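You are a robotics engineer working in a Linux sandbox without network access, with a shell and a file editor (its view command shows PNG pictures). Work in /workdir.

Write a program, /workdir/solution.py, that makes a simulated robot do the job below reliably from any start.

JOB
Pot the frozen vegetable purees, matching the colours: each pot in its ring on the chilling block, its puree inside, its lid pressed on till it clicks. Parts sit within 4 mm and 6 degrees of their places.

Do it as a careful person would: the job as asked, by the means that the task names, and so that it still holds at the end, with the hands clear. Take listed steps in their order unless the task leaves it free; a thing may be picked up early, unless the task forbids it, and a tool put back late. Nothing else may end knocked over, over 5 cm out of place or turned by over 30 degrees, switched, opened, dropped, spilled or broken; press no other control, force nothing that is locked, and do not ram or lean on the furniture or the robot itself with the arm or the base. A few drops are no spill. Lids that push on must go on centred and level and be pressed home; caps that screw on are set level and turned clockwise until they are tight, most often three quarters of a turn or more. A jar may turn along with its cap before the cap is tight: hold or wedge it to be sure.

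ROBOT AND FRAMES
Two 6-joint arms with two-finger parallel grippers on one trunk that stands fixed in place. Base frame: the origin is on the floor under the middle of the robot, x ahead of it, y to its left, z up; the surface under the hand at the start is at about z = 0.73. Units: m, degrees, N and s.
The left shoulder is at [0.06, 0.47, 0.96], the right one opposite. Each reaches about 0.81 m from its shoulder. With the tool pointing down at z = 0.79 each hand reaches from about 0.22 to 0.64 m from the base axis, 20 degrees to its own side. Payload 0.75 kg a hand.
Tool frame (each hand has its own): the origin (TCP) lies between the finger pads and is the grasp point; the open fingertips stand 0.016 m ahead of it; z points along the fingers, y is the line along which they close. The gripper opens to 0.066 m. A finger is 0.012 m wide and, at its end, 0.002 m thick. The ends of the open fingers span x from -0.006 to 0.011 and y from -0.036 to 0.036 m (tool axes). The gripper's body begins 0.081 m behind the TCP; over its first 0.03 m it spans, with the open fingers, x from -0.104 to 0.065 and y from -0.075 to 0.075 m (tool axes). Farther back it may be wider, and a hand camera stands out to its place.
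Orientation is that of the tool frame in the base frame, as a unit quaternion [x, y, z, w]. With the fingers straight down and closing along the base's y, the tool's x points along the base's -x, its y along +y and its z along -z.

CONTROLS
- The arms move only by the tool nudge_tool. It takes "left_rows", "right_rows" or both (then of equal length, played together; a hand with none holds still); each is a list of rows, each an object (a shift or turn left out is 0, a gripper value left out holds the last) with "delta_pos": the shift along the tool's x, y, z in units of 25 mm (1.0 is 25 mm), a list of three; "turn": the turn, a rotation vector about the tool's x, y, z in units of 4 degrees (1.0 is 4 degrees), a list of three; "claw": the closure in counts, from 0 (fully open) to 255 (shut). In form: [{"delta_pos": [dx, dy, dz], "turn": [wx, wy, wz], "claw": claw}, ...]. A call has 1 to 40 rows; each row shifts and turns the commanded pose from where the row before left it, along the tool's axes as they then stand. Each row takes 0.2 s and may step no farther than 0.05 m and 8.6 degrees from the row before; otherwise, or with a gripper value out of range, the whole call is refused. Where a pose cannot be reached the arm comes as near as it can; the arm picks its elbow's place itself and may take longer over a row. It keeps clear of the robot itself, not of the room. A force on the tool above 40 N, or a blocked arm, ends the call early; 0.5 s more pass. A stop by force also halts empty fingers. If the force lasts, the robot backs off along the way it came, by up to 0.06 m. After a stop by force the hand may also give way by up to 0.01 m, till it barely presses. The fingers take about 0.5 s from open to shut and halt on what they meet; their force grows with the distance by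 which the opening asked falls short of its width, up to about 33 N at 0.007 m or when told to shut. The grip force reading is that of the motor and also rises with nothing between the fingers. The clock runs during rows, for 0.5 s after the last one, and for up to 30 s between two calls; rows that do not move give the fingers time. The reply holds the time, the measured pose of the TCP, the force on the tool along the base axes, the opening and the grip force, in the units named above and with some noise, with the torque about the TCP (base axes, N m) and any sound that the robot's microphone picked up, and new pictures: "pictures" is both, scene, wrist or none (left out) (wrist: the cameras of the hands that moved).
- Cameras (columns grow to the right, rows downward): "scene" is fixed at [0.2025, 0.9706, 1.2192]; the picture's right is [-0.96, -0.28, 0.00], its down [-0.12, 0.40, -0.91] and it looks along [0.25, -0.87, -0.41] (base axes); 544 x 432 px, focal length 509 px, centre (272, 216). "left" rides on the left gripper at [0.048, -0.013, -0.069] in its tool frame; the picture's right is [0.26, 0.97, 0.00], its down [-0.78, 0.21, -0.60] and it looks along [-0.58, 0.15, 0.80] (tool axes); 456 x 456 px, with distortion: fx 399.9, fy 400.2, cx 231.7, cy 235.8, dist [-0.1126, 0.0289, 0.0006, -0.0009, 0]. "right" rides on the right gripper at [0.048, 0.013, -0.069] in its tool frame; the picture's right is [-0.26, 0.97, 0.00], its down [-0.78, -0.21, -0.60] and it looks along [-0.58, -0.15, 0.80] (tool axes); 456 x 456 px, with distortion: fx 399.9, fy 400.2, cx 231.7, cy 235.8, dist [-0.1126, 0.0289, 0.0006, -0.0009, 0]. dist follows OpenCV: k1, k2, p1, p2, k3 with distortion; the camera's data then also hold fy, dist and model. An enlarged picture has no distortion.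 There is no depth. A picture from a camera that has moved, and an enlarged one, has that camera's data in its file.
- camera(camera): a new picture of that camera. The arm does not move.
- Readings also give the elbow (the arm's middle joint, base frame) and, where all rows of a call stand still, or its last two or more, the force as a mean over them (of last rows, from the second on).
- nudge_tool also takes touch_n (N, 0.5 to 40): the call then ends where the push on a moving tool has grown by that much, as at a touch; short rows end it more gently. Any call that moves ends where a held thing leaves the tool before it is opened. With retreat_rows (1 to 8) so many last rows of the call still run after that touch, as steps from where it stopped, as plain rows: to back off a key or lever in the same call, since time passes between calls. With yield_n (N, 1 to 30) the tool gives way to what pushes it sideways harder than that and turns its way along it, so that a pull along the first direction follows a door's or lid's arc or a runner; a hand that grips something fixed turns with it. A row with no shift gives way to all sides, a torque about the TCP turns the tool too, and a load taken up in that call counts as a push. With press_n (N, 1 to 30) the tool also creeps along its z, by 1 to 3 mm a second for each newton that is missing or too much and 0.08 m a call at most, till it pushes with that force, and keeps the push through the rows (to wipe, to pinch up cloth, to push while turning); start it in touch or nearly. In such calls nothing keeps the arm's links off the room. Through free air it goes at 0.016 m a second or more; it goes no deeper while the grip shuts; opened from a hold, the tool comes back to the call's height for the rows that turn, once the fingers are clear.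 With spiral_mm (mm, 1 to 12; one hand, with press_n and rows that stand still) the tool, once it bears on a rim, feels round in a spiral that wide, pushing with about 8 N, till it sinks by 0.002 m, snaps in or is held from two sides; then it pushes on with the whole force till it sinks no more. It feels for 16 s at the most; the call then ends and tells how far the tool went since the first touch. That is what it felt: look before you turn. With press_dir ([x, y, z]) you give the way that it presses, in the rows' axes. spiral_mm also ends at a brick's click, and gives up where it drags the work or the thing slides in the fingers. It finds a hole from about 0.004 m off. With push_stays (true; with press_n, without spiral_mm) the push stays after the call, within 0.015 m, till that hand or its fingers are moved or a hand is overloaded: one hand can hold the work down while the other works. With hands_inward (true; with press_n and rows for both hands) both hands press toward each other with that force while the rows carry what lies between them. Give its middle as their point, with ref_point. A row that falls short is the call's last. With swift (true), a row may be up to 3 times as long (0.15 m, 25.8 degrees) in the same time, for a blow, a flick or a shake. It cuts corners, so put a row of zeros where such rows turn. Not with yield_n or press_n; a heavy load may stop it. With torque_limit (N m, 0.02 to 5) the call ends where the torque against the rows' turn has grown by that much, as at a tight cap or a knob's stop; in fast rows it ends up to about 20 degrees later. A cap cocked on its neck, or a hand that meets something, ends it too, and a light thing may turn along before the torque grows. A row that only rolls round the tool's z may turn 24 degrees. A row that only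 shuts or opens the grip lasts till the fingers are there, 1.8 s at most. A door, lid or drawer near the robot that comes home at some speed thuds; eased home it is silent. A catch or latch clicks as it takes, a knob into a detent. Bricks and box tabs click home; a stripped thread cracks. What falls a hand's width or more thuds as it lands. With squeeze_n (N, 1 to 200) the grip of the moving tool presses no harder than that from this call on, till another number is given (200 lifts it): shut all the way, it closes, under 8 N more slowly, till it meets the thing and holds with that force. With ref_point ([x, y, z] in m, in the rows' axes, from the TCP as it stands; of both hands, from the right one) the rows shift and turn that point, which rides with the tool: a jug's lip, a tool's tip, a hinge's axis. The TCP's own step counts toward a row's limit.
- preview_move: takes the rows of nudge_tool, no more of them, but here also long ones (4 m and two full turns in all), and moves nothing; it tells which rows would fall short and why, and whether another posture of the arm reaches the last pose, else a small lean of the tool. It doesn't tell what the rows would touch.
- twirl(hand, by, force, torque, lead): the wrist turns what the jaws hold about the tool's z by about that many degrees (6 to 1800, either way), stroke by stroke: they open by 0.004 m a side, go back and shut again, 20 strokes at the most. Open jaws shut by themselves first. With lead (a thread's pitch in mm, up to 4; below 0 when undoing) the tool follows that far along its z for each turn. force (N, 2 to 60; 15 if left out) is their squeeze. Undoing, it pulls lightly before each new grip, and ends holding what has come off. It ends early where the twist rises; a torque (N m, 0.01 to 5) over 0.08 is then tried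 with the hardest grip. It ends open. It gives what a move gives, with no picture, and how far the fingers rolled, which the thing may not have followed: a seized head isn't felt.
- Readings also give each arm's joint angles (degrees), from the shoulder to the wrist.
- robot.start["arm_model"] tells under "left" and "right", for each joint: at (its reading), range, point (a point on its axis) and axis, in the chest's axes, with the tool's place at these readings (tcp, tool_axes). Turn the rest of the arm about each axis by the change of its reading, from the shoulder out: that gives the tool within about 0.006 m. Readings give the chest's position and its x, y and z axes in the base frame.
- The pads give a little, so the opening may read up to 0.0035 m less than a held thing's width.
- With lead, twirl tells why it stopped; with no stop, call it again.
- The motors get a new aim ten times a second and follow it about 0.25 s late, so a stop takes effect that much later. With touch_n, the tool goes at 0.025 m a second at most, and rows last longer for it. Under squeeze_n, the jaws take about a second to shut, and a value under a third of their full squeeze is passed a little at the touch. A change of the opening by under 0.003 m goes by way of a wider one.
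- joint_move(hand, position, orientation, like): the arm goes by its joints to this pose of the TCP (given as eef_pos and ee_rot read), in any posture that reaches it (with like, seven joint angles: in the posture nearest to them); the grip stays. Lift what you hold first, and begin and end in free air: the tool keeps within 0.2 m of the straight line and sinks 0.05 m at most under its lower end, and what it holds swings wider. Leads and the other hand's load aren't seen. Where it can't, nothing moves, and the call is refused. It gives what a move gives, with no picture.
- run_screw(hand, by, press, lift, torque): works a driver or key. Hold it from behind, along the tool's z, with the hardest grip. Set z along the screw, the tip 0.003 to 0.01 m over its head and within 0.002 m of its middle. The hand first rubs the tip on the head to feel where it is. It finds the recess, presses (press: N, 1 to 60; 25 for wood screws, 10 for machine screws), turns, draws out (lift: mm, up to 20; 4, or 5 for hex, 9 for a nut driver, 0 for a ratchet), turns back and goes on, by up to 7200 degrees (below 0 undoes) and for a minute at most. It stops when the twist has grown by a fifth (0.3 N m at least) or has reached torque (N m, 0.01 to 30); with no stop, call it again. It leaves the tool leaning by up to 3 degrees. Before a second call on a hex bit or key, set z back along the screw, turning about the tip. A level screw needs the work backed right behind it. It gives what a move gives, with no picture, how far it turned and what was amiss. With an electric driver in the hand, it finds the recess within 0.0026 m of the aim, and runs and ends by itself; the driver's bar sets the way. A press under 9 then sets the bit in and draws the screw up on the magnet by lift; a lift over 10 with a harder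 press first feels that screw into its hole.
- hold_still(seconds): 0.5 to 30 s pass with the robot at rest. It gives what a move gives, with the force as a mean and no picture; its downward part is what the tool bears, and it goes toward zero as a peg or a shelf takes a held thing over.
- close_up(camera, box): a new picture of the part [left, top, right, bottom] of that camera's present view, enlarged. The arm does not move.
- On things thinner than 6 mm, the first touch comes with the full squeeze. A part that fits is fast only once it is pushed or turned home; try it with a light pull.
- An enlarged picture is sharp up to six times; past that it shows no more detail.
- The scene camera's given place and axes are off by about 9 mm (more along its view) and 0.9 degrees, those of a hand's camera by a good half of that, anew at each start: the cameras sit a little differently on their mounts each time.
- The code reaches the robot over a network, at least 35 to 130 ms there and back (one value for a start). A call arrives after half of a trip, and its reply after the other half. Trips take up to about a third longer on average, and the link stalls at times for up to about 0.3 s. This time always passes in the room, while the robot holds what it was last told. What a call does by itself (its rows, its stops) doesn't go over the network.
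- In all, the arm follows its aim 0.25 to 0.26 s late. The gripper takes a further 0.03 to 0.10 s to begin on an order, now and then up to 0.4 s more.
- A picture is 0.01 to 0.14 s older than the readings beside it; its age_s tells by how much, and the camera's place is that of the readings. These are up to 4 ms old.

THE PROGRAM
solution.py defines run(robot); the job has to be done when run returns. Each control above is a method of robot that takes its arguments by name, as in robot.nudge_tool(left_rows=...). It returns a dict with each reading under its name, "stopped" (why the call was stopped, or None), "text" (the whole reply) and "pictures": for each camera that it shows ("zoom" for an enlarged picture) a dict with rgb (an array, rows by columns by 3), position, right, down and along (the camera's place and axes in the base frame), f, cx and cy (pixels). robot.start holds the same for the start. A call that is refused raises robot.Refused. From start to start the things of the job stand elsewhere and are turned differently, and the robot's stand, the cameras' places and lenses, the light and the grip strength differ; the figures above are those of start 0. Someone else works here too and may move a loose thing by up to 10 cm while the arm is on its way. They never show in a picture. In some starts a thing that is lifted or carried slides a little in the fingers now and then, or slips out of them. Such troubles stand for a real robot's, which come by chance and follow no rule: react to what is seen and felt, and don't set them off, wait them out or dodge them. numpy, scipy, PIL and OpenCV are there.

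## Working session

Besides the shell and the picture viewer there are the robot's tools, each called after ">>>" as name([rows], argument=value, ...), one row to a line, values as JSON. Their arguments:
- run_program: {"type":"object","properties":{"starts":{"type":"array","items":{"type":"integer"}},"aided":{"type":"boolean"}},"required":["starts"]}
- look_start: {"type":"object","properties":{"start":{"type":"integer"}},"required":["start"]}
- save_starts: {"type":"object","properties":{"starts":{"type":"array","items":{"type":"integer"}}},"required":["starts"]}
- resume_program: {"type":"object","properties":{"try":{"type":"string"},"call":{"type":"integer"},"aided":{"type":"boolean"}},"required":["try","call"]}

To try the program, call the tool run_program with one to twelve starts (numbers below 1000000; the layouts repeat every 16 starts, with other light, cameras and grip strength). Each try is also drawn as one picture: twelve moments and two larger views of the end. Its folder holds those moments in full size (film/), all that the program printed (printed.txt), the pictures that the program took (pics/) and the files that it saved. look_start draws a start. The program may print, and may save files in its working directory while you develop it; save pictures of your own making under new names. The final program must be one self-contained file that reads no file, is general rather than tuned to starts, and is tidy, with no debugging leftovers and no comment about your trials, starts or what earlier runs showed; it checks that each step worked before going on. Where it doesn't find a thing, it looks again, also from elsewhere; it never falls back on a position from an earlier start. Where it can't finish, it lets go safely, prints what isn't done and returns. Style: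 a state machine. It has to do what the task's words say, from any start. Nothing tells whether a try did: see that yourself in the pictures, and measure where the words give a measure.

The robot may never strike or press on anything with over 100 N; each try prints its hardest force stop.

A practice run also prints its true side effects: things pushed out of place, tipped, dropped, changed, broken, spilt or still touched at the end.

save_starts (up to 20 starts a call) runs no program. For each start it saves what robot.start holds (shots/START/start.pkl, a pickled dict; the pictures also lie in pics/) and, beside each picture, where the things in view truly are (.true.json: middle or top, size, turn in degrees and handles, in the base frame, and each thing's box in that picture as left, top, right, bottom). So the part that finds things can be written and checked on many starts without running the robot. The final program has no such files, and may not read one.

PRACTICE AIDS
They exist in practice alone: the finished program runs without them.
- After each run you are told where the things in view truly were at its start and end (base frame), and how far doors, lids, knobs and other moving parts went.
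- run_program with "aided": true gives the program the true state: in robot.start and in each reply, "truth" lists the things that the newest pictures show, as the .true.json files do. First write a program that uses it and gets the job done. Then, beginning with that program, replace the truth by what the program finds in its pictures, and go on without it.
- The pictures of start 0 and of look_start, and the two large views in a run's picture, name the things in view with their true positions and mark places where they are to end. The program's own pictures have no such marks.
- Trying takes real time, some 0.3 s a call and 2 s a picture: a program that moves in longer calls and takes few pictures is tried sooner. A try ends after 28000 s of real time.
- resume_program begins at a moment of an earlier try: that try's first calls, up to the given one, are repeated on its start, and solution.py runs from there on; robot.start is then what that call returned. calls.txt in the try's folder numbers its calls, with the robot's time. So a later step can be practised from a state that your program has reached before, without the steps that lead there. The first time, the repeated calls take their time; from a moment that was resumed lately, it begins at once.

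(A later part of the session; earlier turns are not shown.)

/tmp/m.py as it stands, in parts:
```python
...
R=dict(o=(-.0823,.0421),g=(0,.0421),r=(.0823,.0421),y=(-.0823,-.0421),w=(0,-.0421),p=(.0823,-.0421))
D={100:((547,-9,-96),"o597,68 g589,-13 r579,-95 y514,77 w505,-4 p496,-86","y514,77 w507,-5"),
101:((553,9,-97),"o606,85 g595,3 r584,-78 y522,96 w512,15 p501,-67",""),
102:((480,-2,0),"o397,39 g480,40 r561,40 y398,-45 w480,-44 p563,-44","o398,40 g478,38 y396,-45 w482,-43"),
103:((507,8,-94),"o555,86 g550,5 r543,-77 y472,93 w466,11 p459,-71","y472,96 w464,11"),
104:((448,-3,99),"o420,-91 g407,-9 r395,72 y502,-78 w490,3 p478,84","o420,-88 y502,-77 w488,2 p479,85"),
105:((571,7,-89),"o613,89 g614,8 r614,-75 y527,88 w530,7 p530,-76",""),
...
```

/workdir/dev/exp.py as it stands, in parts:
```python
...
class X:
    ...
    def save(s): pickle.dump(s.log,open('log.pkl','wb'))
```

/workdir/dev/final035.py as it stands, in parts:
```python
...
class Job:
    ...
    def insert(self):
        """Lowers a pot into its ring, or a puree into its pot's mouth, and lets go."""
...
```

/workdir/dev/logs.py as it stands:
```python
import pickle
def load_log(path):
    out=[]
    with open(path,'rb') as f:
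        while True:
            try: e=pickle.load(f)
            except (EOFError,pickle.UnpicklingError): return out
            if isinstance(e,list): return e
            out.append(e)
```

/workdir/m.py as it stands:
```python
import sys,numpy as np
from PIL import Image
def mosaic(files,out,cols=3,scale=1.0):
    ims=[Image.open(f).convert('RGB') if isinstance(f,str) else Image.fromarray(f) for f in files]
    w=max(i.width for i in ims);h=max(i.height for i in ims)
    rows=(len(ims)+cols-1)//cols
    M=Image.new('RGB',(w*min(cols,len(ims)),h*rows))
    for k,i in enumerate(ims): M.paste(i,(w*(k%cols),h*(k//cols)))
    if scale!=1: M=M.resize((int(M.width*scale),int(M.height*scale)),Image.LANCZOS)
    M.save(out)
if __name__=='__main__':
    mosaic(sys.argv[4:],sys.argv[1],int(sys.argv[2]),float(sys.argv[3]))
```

View /workdir/v/a.png

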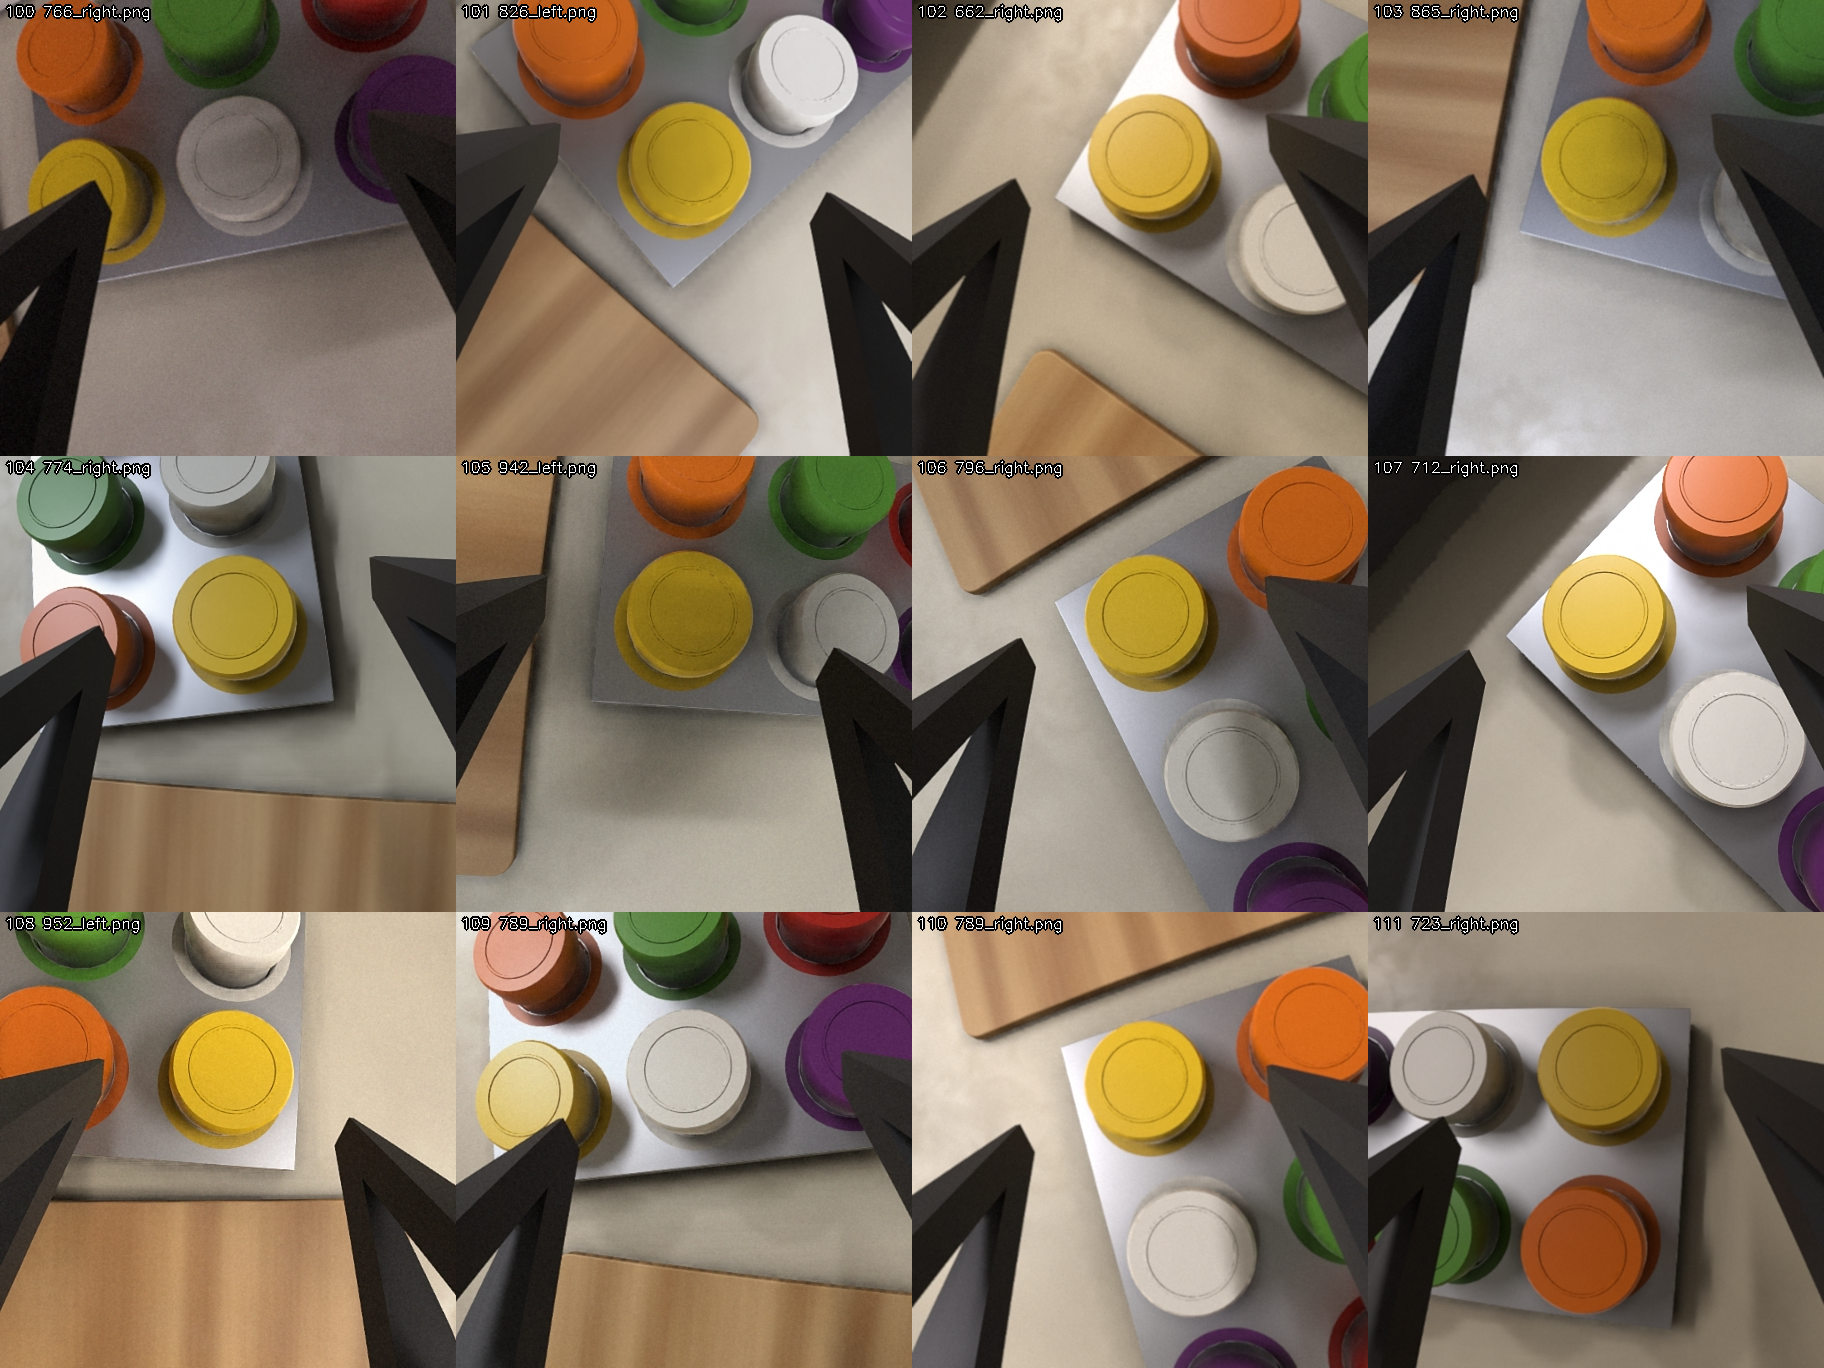

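```bash
cd /workdir; cat runs/035_start106/pics/796_right.json; echo; cat runs/035_start106/printed.txt; head -3 runs/035_start106/calls.txt; for s in 106 108 111; do echo == $s; grep -n joint_move runs/035_start$s/calls.txt | cut -d: -f2 | tr '\n' ';'; echo; done; ls runs/035_start106/pics/*.png | xargs -n1 basename | tr '\n' ' ' | cut -c1-1500; grep -n ' camera' runs/035_start106/calls.txt | cut -d: -f2 | cut -d' ' -f1 | tr '\n' ' ' | cut -c1-600
```

```text
{"position": [0.4962, 0.0283, 0.951], "right": [0.8975, -0.4122, -0.1567], "down": [-0.4252, -0.9031, -0.0594], "along": [-0.117, 0.1199, -0.9859], "f": 399.9, "cx": 231.7, "cy": 235.8, "fy": 400.2, "dist": [-0.1126, 0.0289, 0.0006, -0.0009, 0], "model": "radial", "age_s": 0.029}
green puree, grasp: the fingers did not close on it
All six pots are filled and their lids have clicked.
1 3.2 s joint_move
2 6.4 s joint_move
3 7.8 s nudge_tool
== 106
1 3.2 s joint_move;2 6.4 s joint_move;256 484.0 s joint_move;420 786.8 s joint_move;474 865.1 s joint_move;531 967.1 s joint_move;583 1064.6 s joint_move;631 1137.5 s joint_move;679 1208.0 s joint_move;
== 108
1 3.1 s joint_move;2 6.3 s joint_move;118 227.8 s joint_move;232 428.1 s joint_move;273 521.7 s joint_move;486 953.5 s joint_move;584 1078.3 s joint_move;665 1261.5 s joint_move;718 1360.9 s joint_move;781 1449.8 s joint_move;835 1528.1 s joint_move;
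== 111
1 3.3 s joint_move;2 6.5 s joint_move;212 397.5 s joint_move;362 678.6 s joint_move;425 762.1 s joint_move;490 845.8 s joint_move;546 930.8 s joint_move;598 1004.5 s joint_move;661 1103.1 s joint_move;
000_left.png 000_right.png 000_scene.png 005_left.png 007_left.png 010_left.png 012_left.png 014_left.png 017_left.png 020_left.png 023_left.png 025_left.png 028_left.png 032_right.png 034_right.png 037_right.png 039_right.png 041_right.png 044_right.png 047_right.png 050_right.png 052_right.png 055_right.png 061_left.png 064_left.png 072_left.png 075_left.png 077_left.png 089_right.png 091_right.png 097_right.png 099_right.png 102_right.png 109_right.png 116_left.png 118_left.png 125_left.png 127_left.png 129_left.png 137_left.png 139_left.png 142_left.png 148_left.png 150_left.png 152_left.png 162_left.png 165_left.png 167_left.png 172_left.png 174_left.png 177_left.png 185_left.png 187_left.png 190_left.png 197_left.png 199_left.png 201_left.png 210_left.png 212_left.png 215_left.png 223_left.png 225_left.png 227_left.png 237_left.png 239_left.png 242_left.png 248_left.png 250_left.png 252_left.png 263_right.png 265_right.png 271_right.png 273_right.png 275_right.png 283_right.png 285_right.png 287_right.png 297_right.png 300_right.png 306_right.png 309_right.png 311_right.png 313_right.png 321_right.png 325_right.png 327_right.png 334_right.png 336_right.png 338_right.png 348_left.png 350_left.png 356_left.png 359_left.png 361_left.png 367_left.png 369_left.png 371_left.png 376_left.png 378_left.png 380_left.png 388_left.png 390_left.png 392_left.png 397_left.png 399_left.png 401_left.png 409_left.png 411_left.png 413_left.png 415_left.png 420_left.png 422_left.png 424_le
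4 6 8 10 12 14 16 18 20 22 25 27 29 31 33 35 37 39 41 43 47 49 56 58 60 69 71 76 78 80 87 92 94 100 102 104 111 113 115 121 123 125 134 136 138 143 145 147 155 157 159 166 168 170 178 180 182 190 192 194 203 205 207 213 215 217 226 228 234 236 238 245 247 249 258 261 267 269 271 273 281 284 286 293 295 297 306 308 314 316 318 324 326 328 333 335 337 344 346 348 353 355 357 364 366 368 370 375 377 379 386 391 393 399 401 403 413 422 424 429 440 442 444 451 453 455 466 476 478 480 486 488 490 499 501 507 509 511 522 533 536 542 546 550 552 558 560 562 577 585 587 591 600 602 604 610 612 614 624 
```

```bash
cd /workdir; cat > dev/v_fin.py <<'E'
import glob,json,cv2,numpy as np,sys
sys.path.insert(0,'/workdir')
from m import mosaic
from PIL import Image
def shots(run):
    calls=[l.split() for l in open(f'/workdir/runs/{run}/calls.txt')]
    cams=[int(c[0]) for c in calls if c[-1]=='camera']
    fs=[f for f in sorted(glob.glob(f'/workdir/runs/{run}/pics/*.png'),key=lambda f:int(f.split('/')[-1].split('_')[0])) if 'zoom' not in f and '/000_' not in f]
    assert len(fs)==len(cams),(run,len(fs),len(cams))
    return list(zip(cams,fs)),[int(c[0]) for c in calls if c[-1]=='joint_move']
def label(im,t):
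    im=np.ascontiguousarray(im)
    for c,w in(((0,0,0),3),((255,255,255),1)): cv2.putText(im,t,(4,14),0,.45,c,w)
    return im
load=lambda f:np.array(Image.open(f).convert('RGB'))
E
cd dev; python3 - <<'E'
from v_fin import *
import io,contextlib
with contextlib.redirect_stdout(io.StringIO()): exec(open('/tmp/m.py').read())
ims=[]
for s,(b,_,_) in D.items():
    sh,jm=shots(f'035_start{s}');n=len(open(f'/workdir/runs/035_start{s}/calls.txt').readlines())
    first=jm[-6]
    a=np.radians(b[2]);M=np.array([[np.cos(a),-np.sin(a)],[np.sin(a),np.cos(a)]])
    for c in 'rgopwy':
        P=np.r_[np.array(b[:2])/1000+M@R[c],0.78];best=None
        for call,f in sh:
            if call>first-(12 if c=='r' else 0): break
            j=json.load(open(f[:-3]+'json'));d=P-j['position'];z=d@j['along']
            u,v=j['cx']+400*(d@j['right'])/z,j['cy']+400*(d@j['down'])/z
            if 0.935<j['position'][2]<0.99 and abs(u-232)<75 and 70<v<260: best=call,f,int(u),int(v)
        call,f,u,v=best;im=np.pad(load(f),((100,100),(100,100),(0,0)))[v+10:v+190,u+10:u+190]
        ims.append(label(cv2.resize(im,(150,150),interpolation=cv2.INTER_AREA),f'{s} {c} {call}'))
rows=[np.hstack(ims[i:i+12]) for i in range(0,72,12)];Image.fromarray(np.vstack(rows)).save('/workdir/v/a.png')
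ims=[]
for s,call,k in((106,256,(-2,-1,0,1)),(111,212,(-2,-1,0,1)),(108,232,(-2,-1,0,1))):
    sh,_=shots(f'035_start{s}');i=next(i for i,(c,f) in enumerate(sh) if c>call)
    ims+=[label(load(sh[i+d][1]),f'{s} {sh[i+d][0]}') for d in k]
mosaic(ims,'/workdir/v/b.png',4,1)
E
```

```text
(no output)
```

View /workdir/v/a.png

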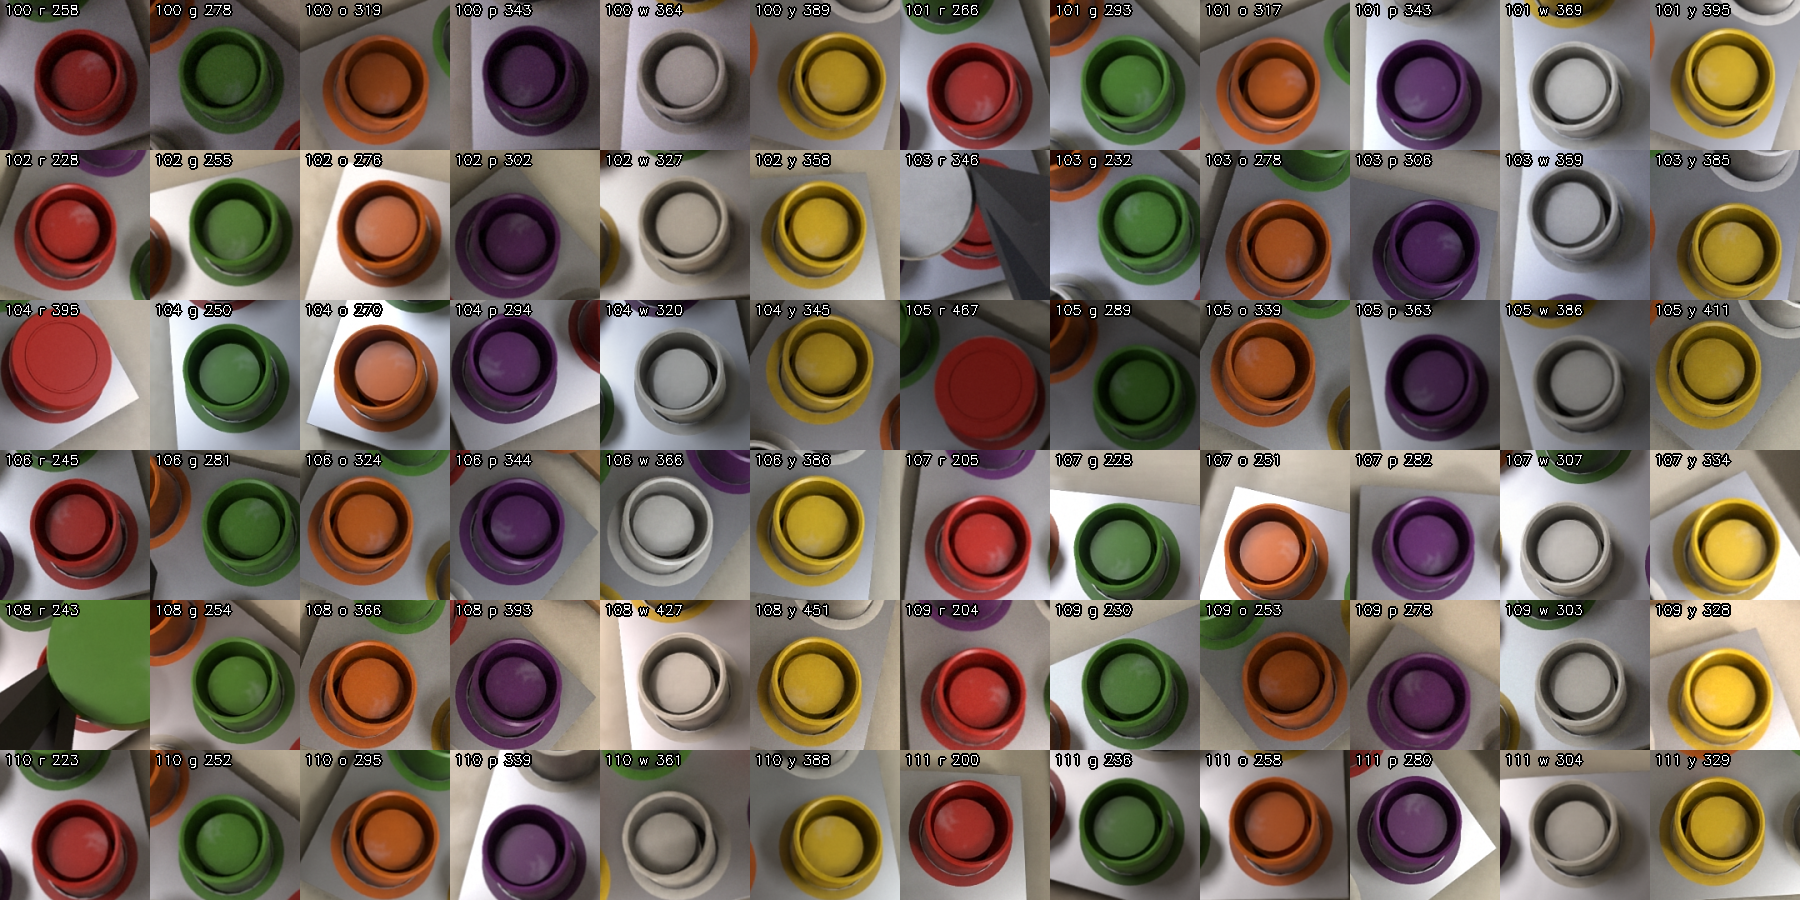

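View /workdir/v/b.png

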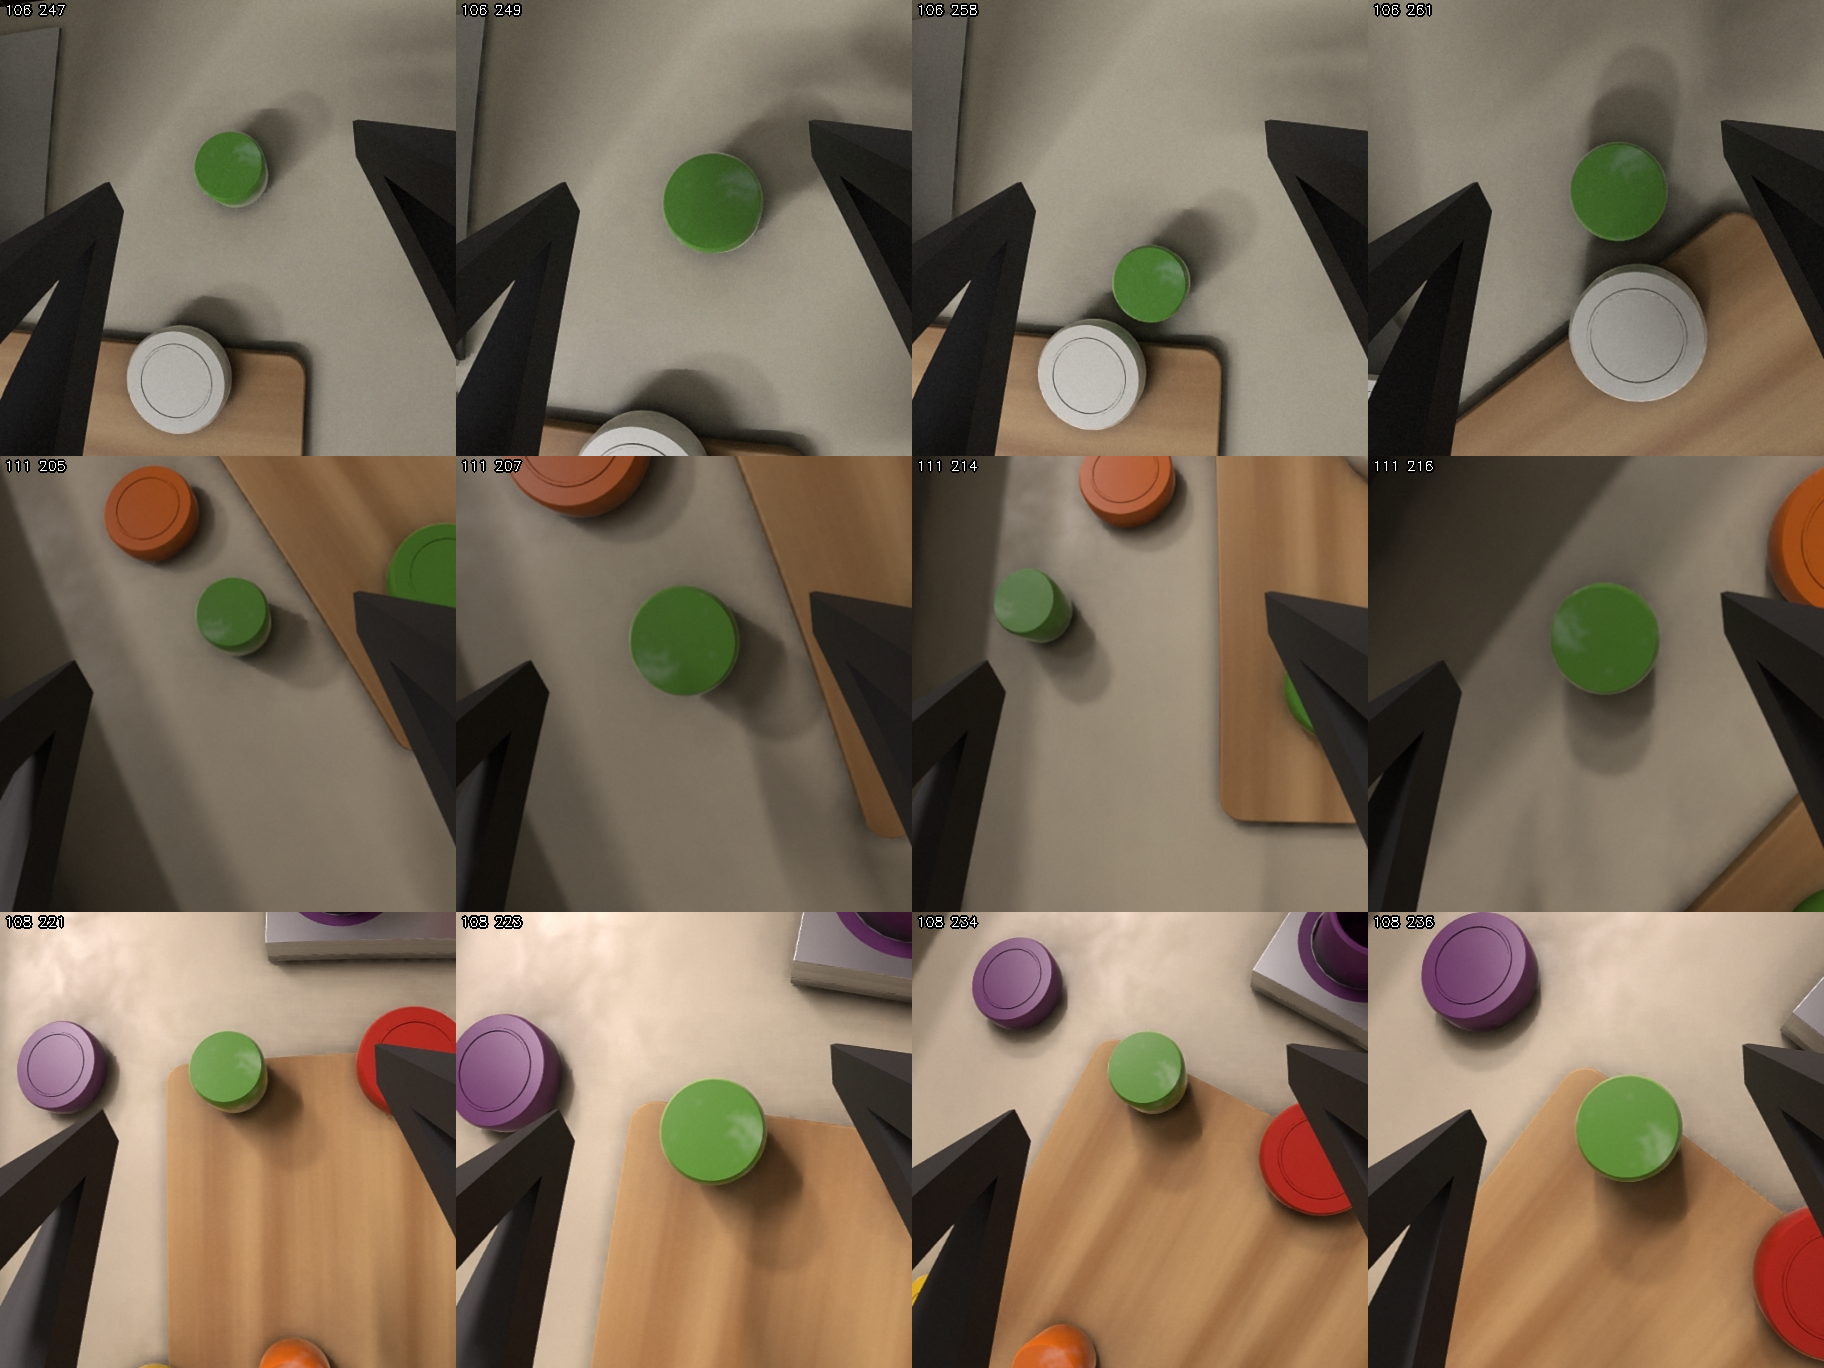

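```bash
cd /workdir/dev; python3 - <<'E'
from v_fin import *
sh,jm=shots('035_start108');print([c for c,f in sh if 200<c<370],glob.glob('/workdir/runs/035_start108/pics/*zoom*png'))
pick=[(c,f) for c,f in sh if 254<c<350]
pick=[x for x in sh if x[0] in (25,27,29,31,33)][:2]+pick[:16]
mosaic([label(load(f),f'108 {c}') for c,f in pick],'/workdir/v/b.png',6,.66)
import io,contextlib
with contextlib.redirect_stdout(io.StringIO()): exec(open('/tmp/m.py').read())
ims=[]
for s,lim in((103,232),(104,250),(105,289),(108,225)):
    b=D[s][0];sh,jm=shots(f'035_start{s}');a=np.radians(b[2]);M=np.array([[np.cos(a),-np.sin(a)],[np.sin(a),np.cos(a)]])
    P=np.r_[np.array(b[:2])/1000+M@R['r'],0.78]
    for call,f in sh:
        if call>=lim-5: break
        j=json.load(open(f[:-3]+'json'));d=P-j['position'];z=d@j['along']
        u,v=j['cx']+400*(d@j['right'])/z,j['cy']+400*(d@j['down'])/z
        if 0.935<j['position'][2]<0.99 and abs(u-232)<75 and 70<v<260: best=call,f,int(u),int(v)
    call,f,u,v=best;ims.append(label(np.pad(load(f),((100,100),(100,100),(0,0)))[v:v+200,u:u+200],f'{s} r {call}'))
Image.fromarray(np.hstack(ims)).save('/workdir/v/a.png')
E
```

```text
[201, 206, 208, 210, 219, 221, 223, 234, 236, 241, 243, 245, 247, 254, 256, 258, 260, 263, 265, 268, 271, 275, 277, 279, 281, 283, 285, 287, 289, 291, 293, 295, 297, 299, 303, 306, 308, 310, 312, 314, 317, 319, 322, 324, 331, 333, 335, 344, 346, 353, 355, 357, 359, 366, 368] ['/workdir/runs/035_start108/pics/360_zoom.png']
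```

View /workdir/v/a.png

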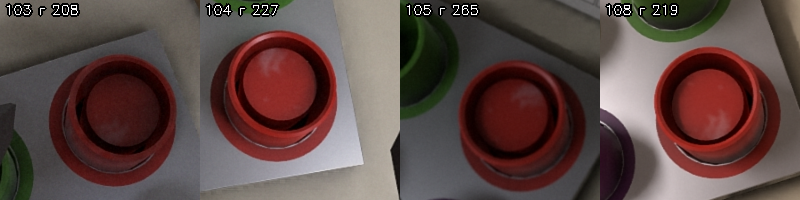

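View /workdir/v/b.png

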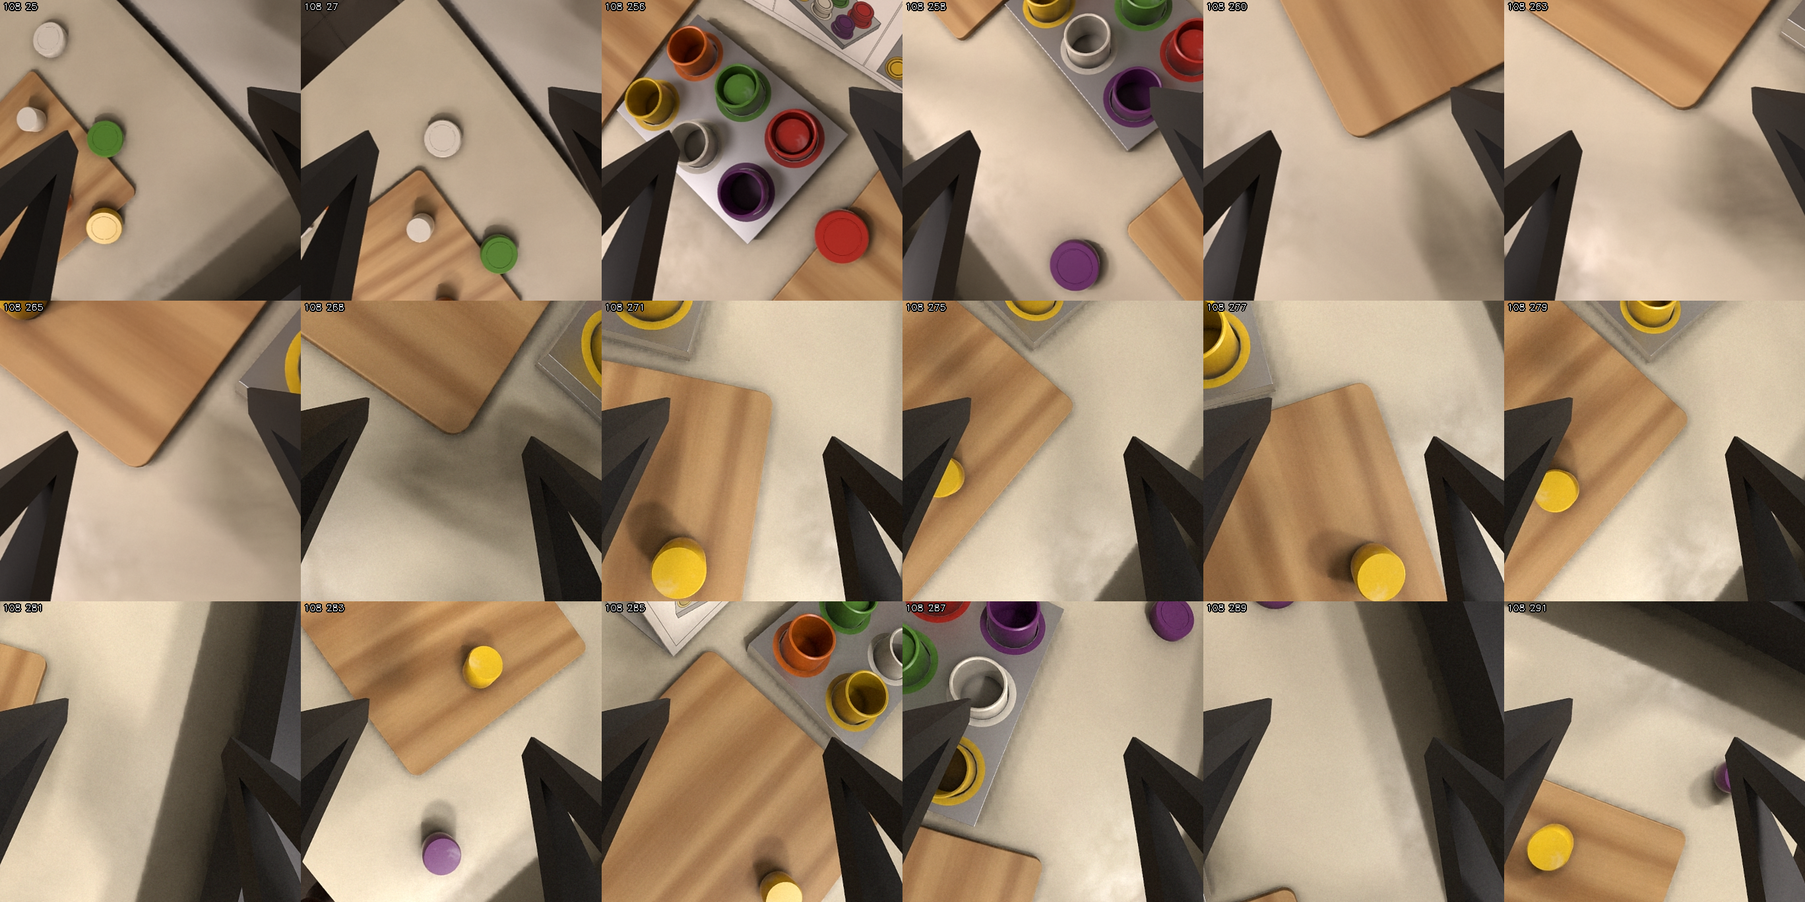

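```bash
cd /workdir/dev; python3 - <<'E'
from v_fin import *
sh,jm=shots('035_start108')
pick=[(c,f) for c,f in sh if c in (22,29,31,33,310,312,314,317,319,322,324,331)]
mosaic([label(load(f),f'108 {c}') for c,f in pick],'/workdir/v/b.png',6,.66)
for c,f in pick: print(c,json.load(open(f[:-3]+'json'))['position'],end='; ')
E
```

```text
22 [0.5015, 0.0586, 0.9046]; 29 [0.675, -0.4499, 1.1428]; 31 [0.6512, -0.2905, 1.144]; 33 [0.5531, -0.1009, 1.1416]; 310 [0.3342, 0.5227, 1.0104]; 312 [0.2195, 0.4564, 1.0087]; 314 [0.6513, 0.498, 1.0075]; 317 [0.4923, -0.3882, 1.0165]; 319 [0.4152, -0.3346, 0.8983]; 322 [0.528, -0.3747, 0.9626]; 324 [0.478, -0.3312, 0.9106]; 331 [0.4762, -0.3299, 0.9271]; 
```

View /workdir/v/b.png

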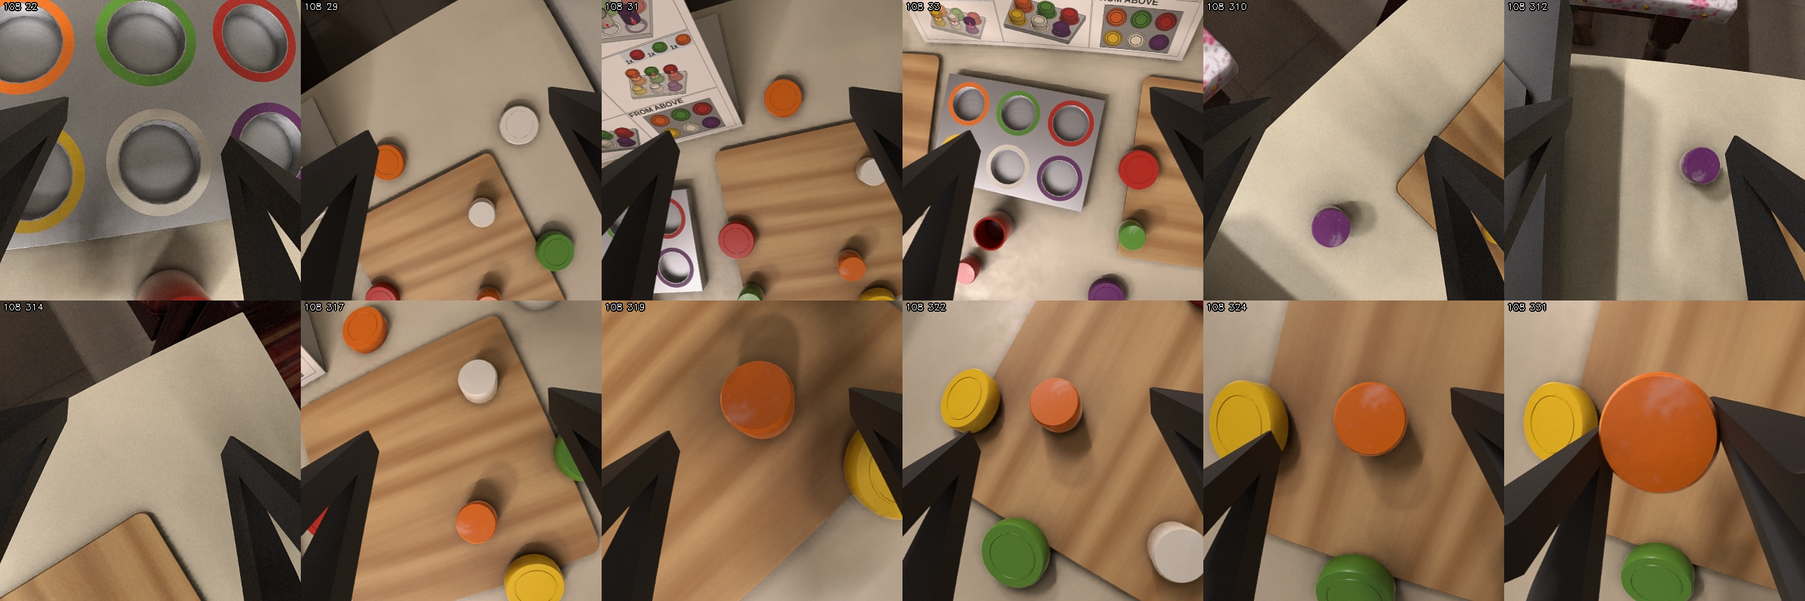

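```bash
cd /workdir; ls runs | grep -E 'start(4|20|36|52|68|84|100)$' | tr '\n' ' '; ls shots | tr '\n' ' '; echo; python3 - <<'E'
import glob,json
for f in sorted(glob.glob('/workdir/shots/*/**/*.true.json',recursive=True)):
    d=json.load(open(f)); d=d if isinstance(d,list) else d.get('things',d)
    b=[(x.get('centre'),x.get('yaw')) for x in d if isinstance(x,dict) and 'board' in x['name']]
    if b: print(f.split('shots/')[1],b)
E
cd dev; python3 - <<'E'
from v_fin import *
ims=[]
for run in('035_start100','035_start101'):
    fs=sorted(glob.glob(f'/workdir/runs/{run}/film/*.png'));ims+=[label(load(f),run+' '+f.split('/')[-1]) for f in (fs[0],fs[-1])]
print(ims[0].shape);mosaic(ims,'/workdir/v/b.png',2,1)
from replay import *
log=load_log('/workdir/runs/025_start84/log.pkl');last=None
for i,(n,k,r) in enumerate(log):
    if isinstance(r,dict):
        for t in r.get('truth',[]):
            if 'board' in t['name'] and t['centre'][1]>0 and (t['centre'],t['yaw'])!=last: last=(t['centre'],t['yaw']);print(i,last)
E
```

```text
005_start4 008_start4 011_start4 012_start4 013_start4 014_start4 017_start4 018_start20 019_start20 020_start36 023_start52 024_start68 025_start84 030_start4 035_start100 0 1 10 11 12 13 14 15 2 3 4 5 6 7 8 9 
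(400, 640, 3)
```

View /workdir/v/b.png

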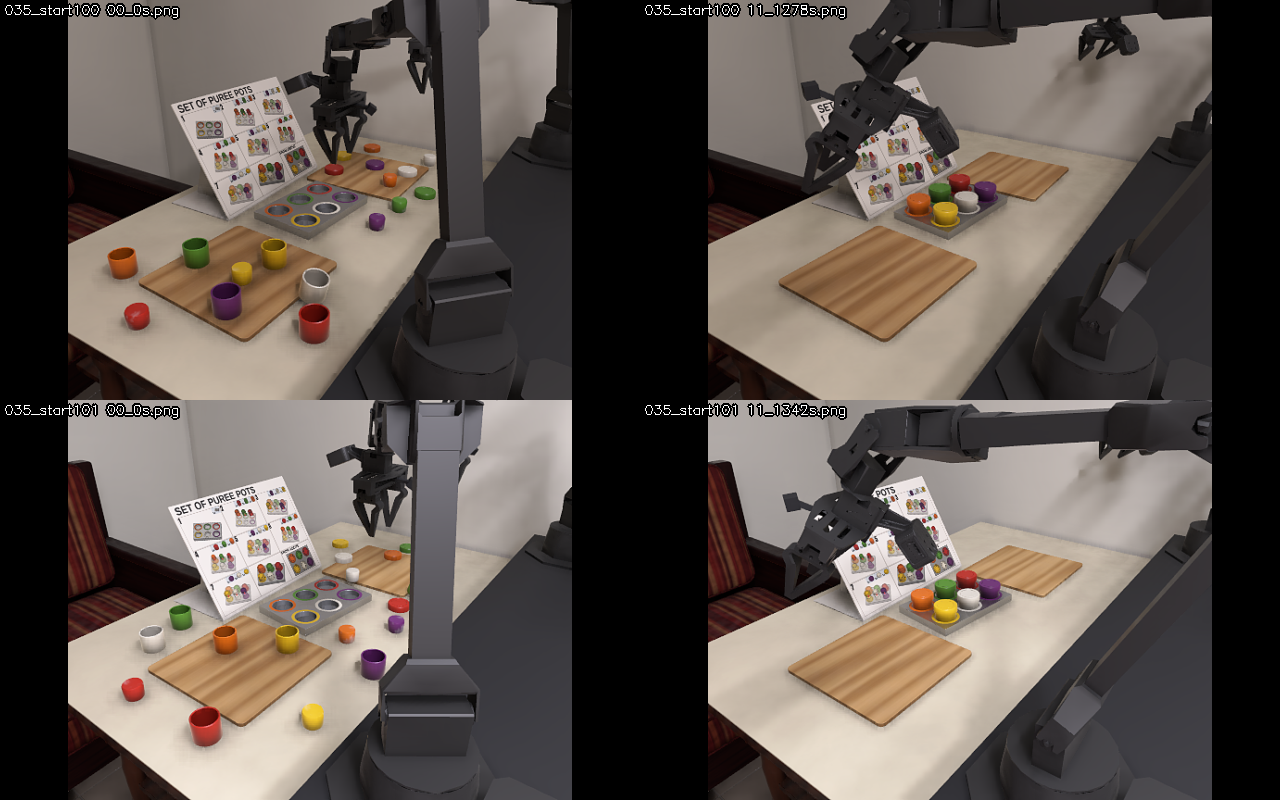

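```bash
cd /workdir && cmp solution.py dev/final035.py && echo same && wc -l solution.py && python -m py_compile solution.py && echo compiles && grep -nE "open\(|pickle|truth|imwrite|\.save\(|np\.load|start [0-9]|TODO|debug" solution.py; ls; ls -t runs 2>/dev/null | head
```

```text
same
2109 solution.py
compiles
227:    """Running estimate of where the block stands and of how both arms' readings differ from the truth.
__pycache__
build.sh
dev
m.py
mos.py
pics
runs
shots
snaps
solution.py
src
src024
src025
src033
src034
src035
src_014
src_020
start0
tab.py
v
views
035_start105
035_start108
035_start103
035_start101
035_start104
035_start100
035_start106
035_start110
035_start109
035_start111
```

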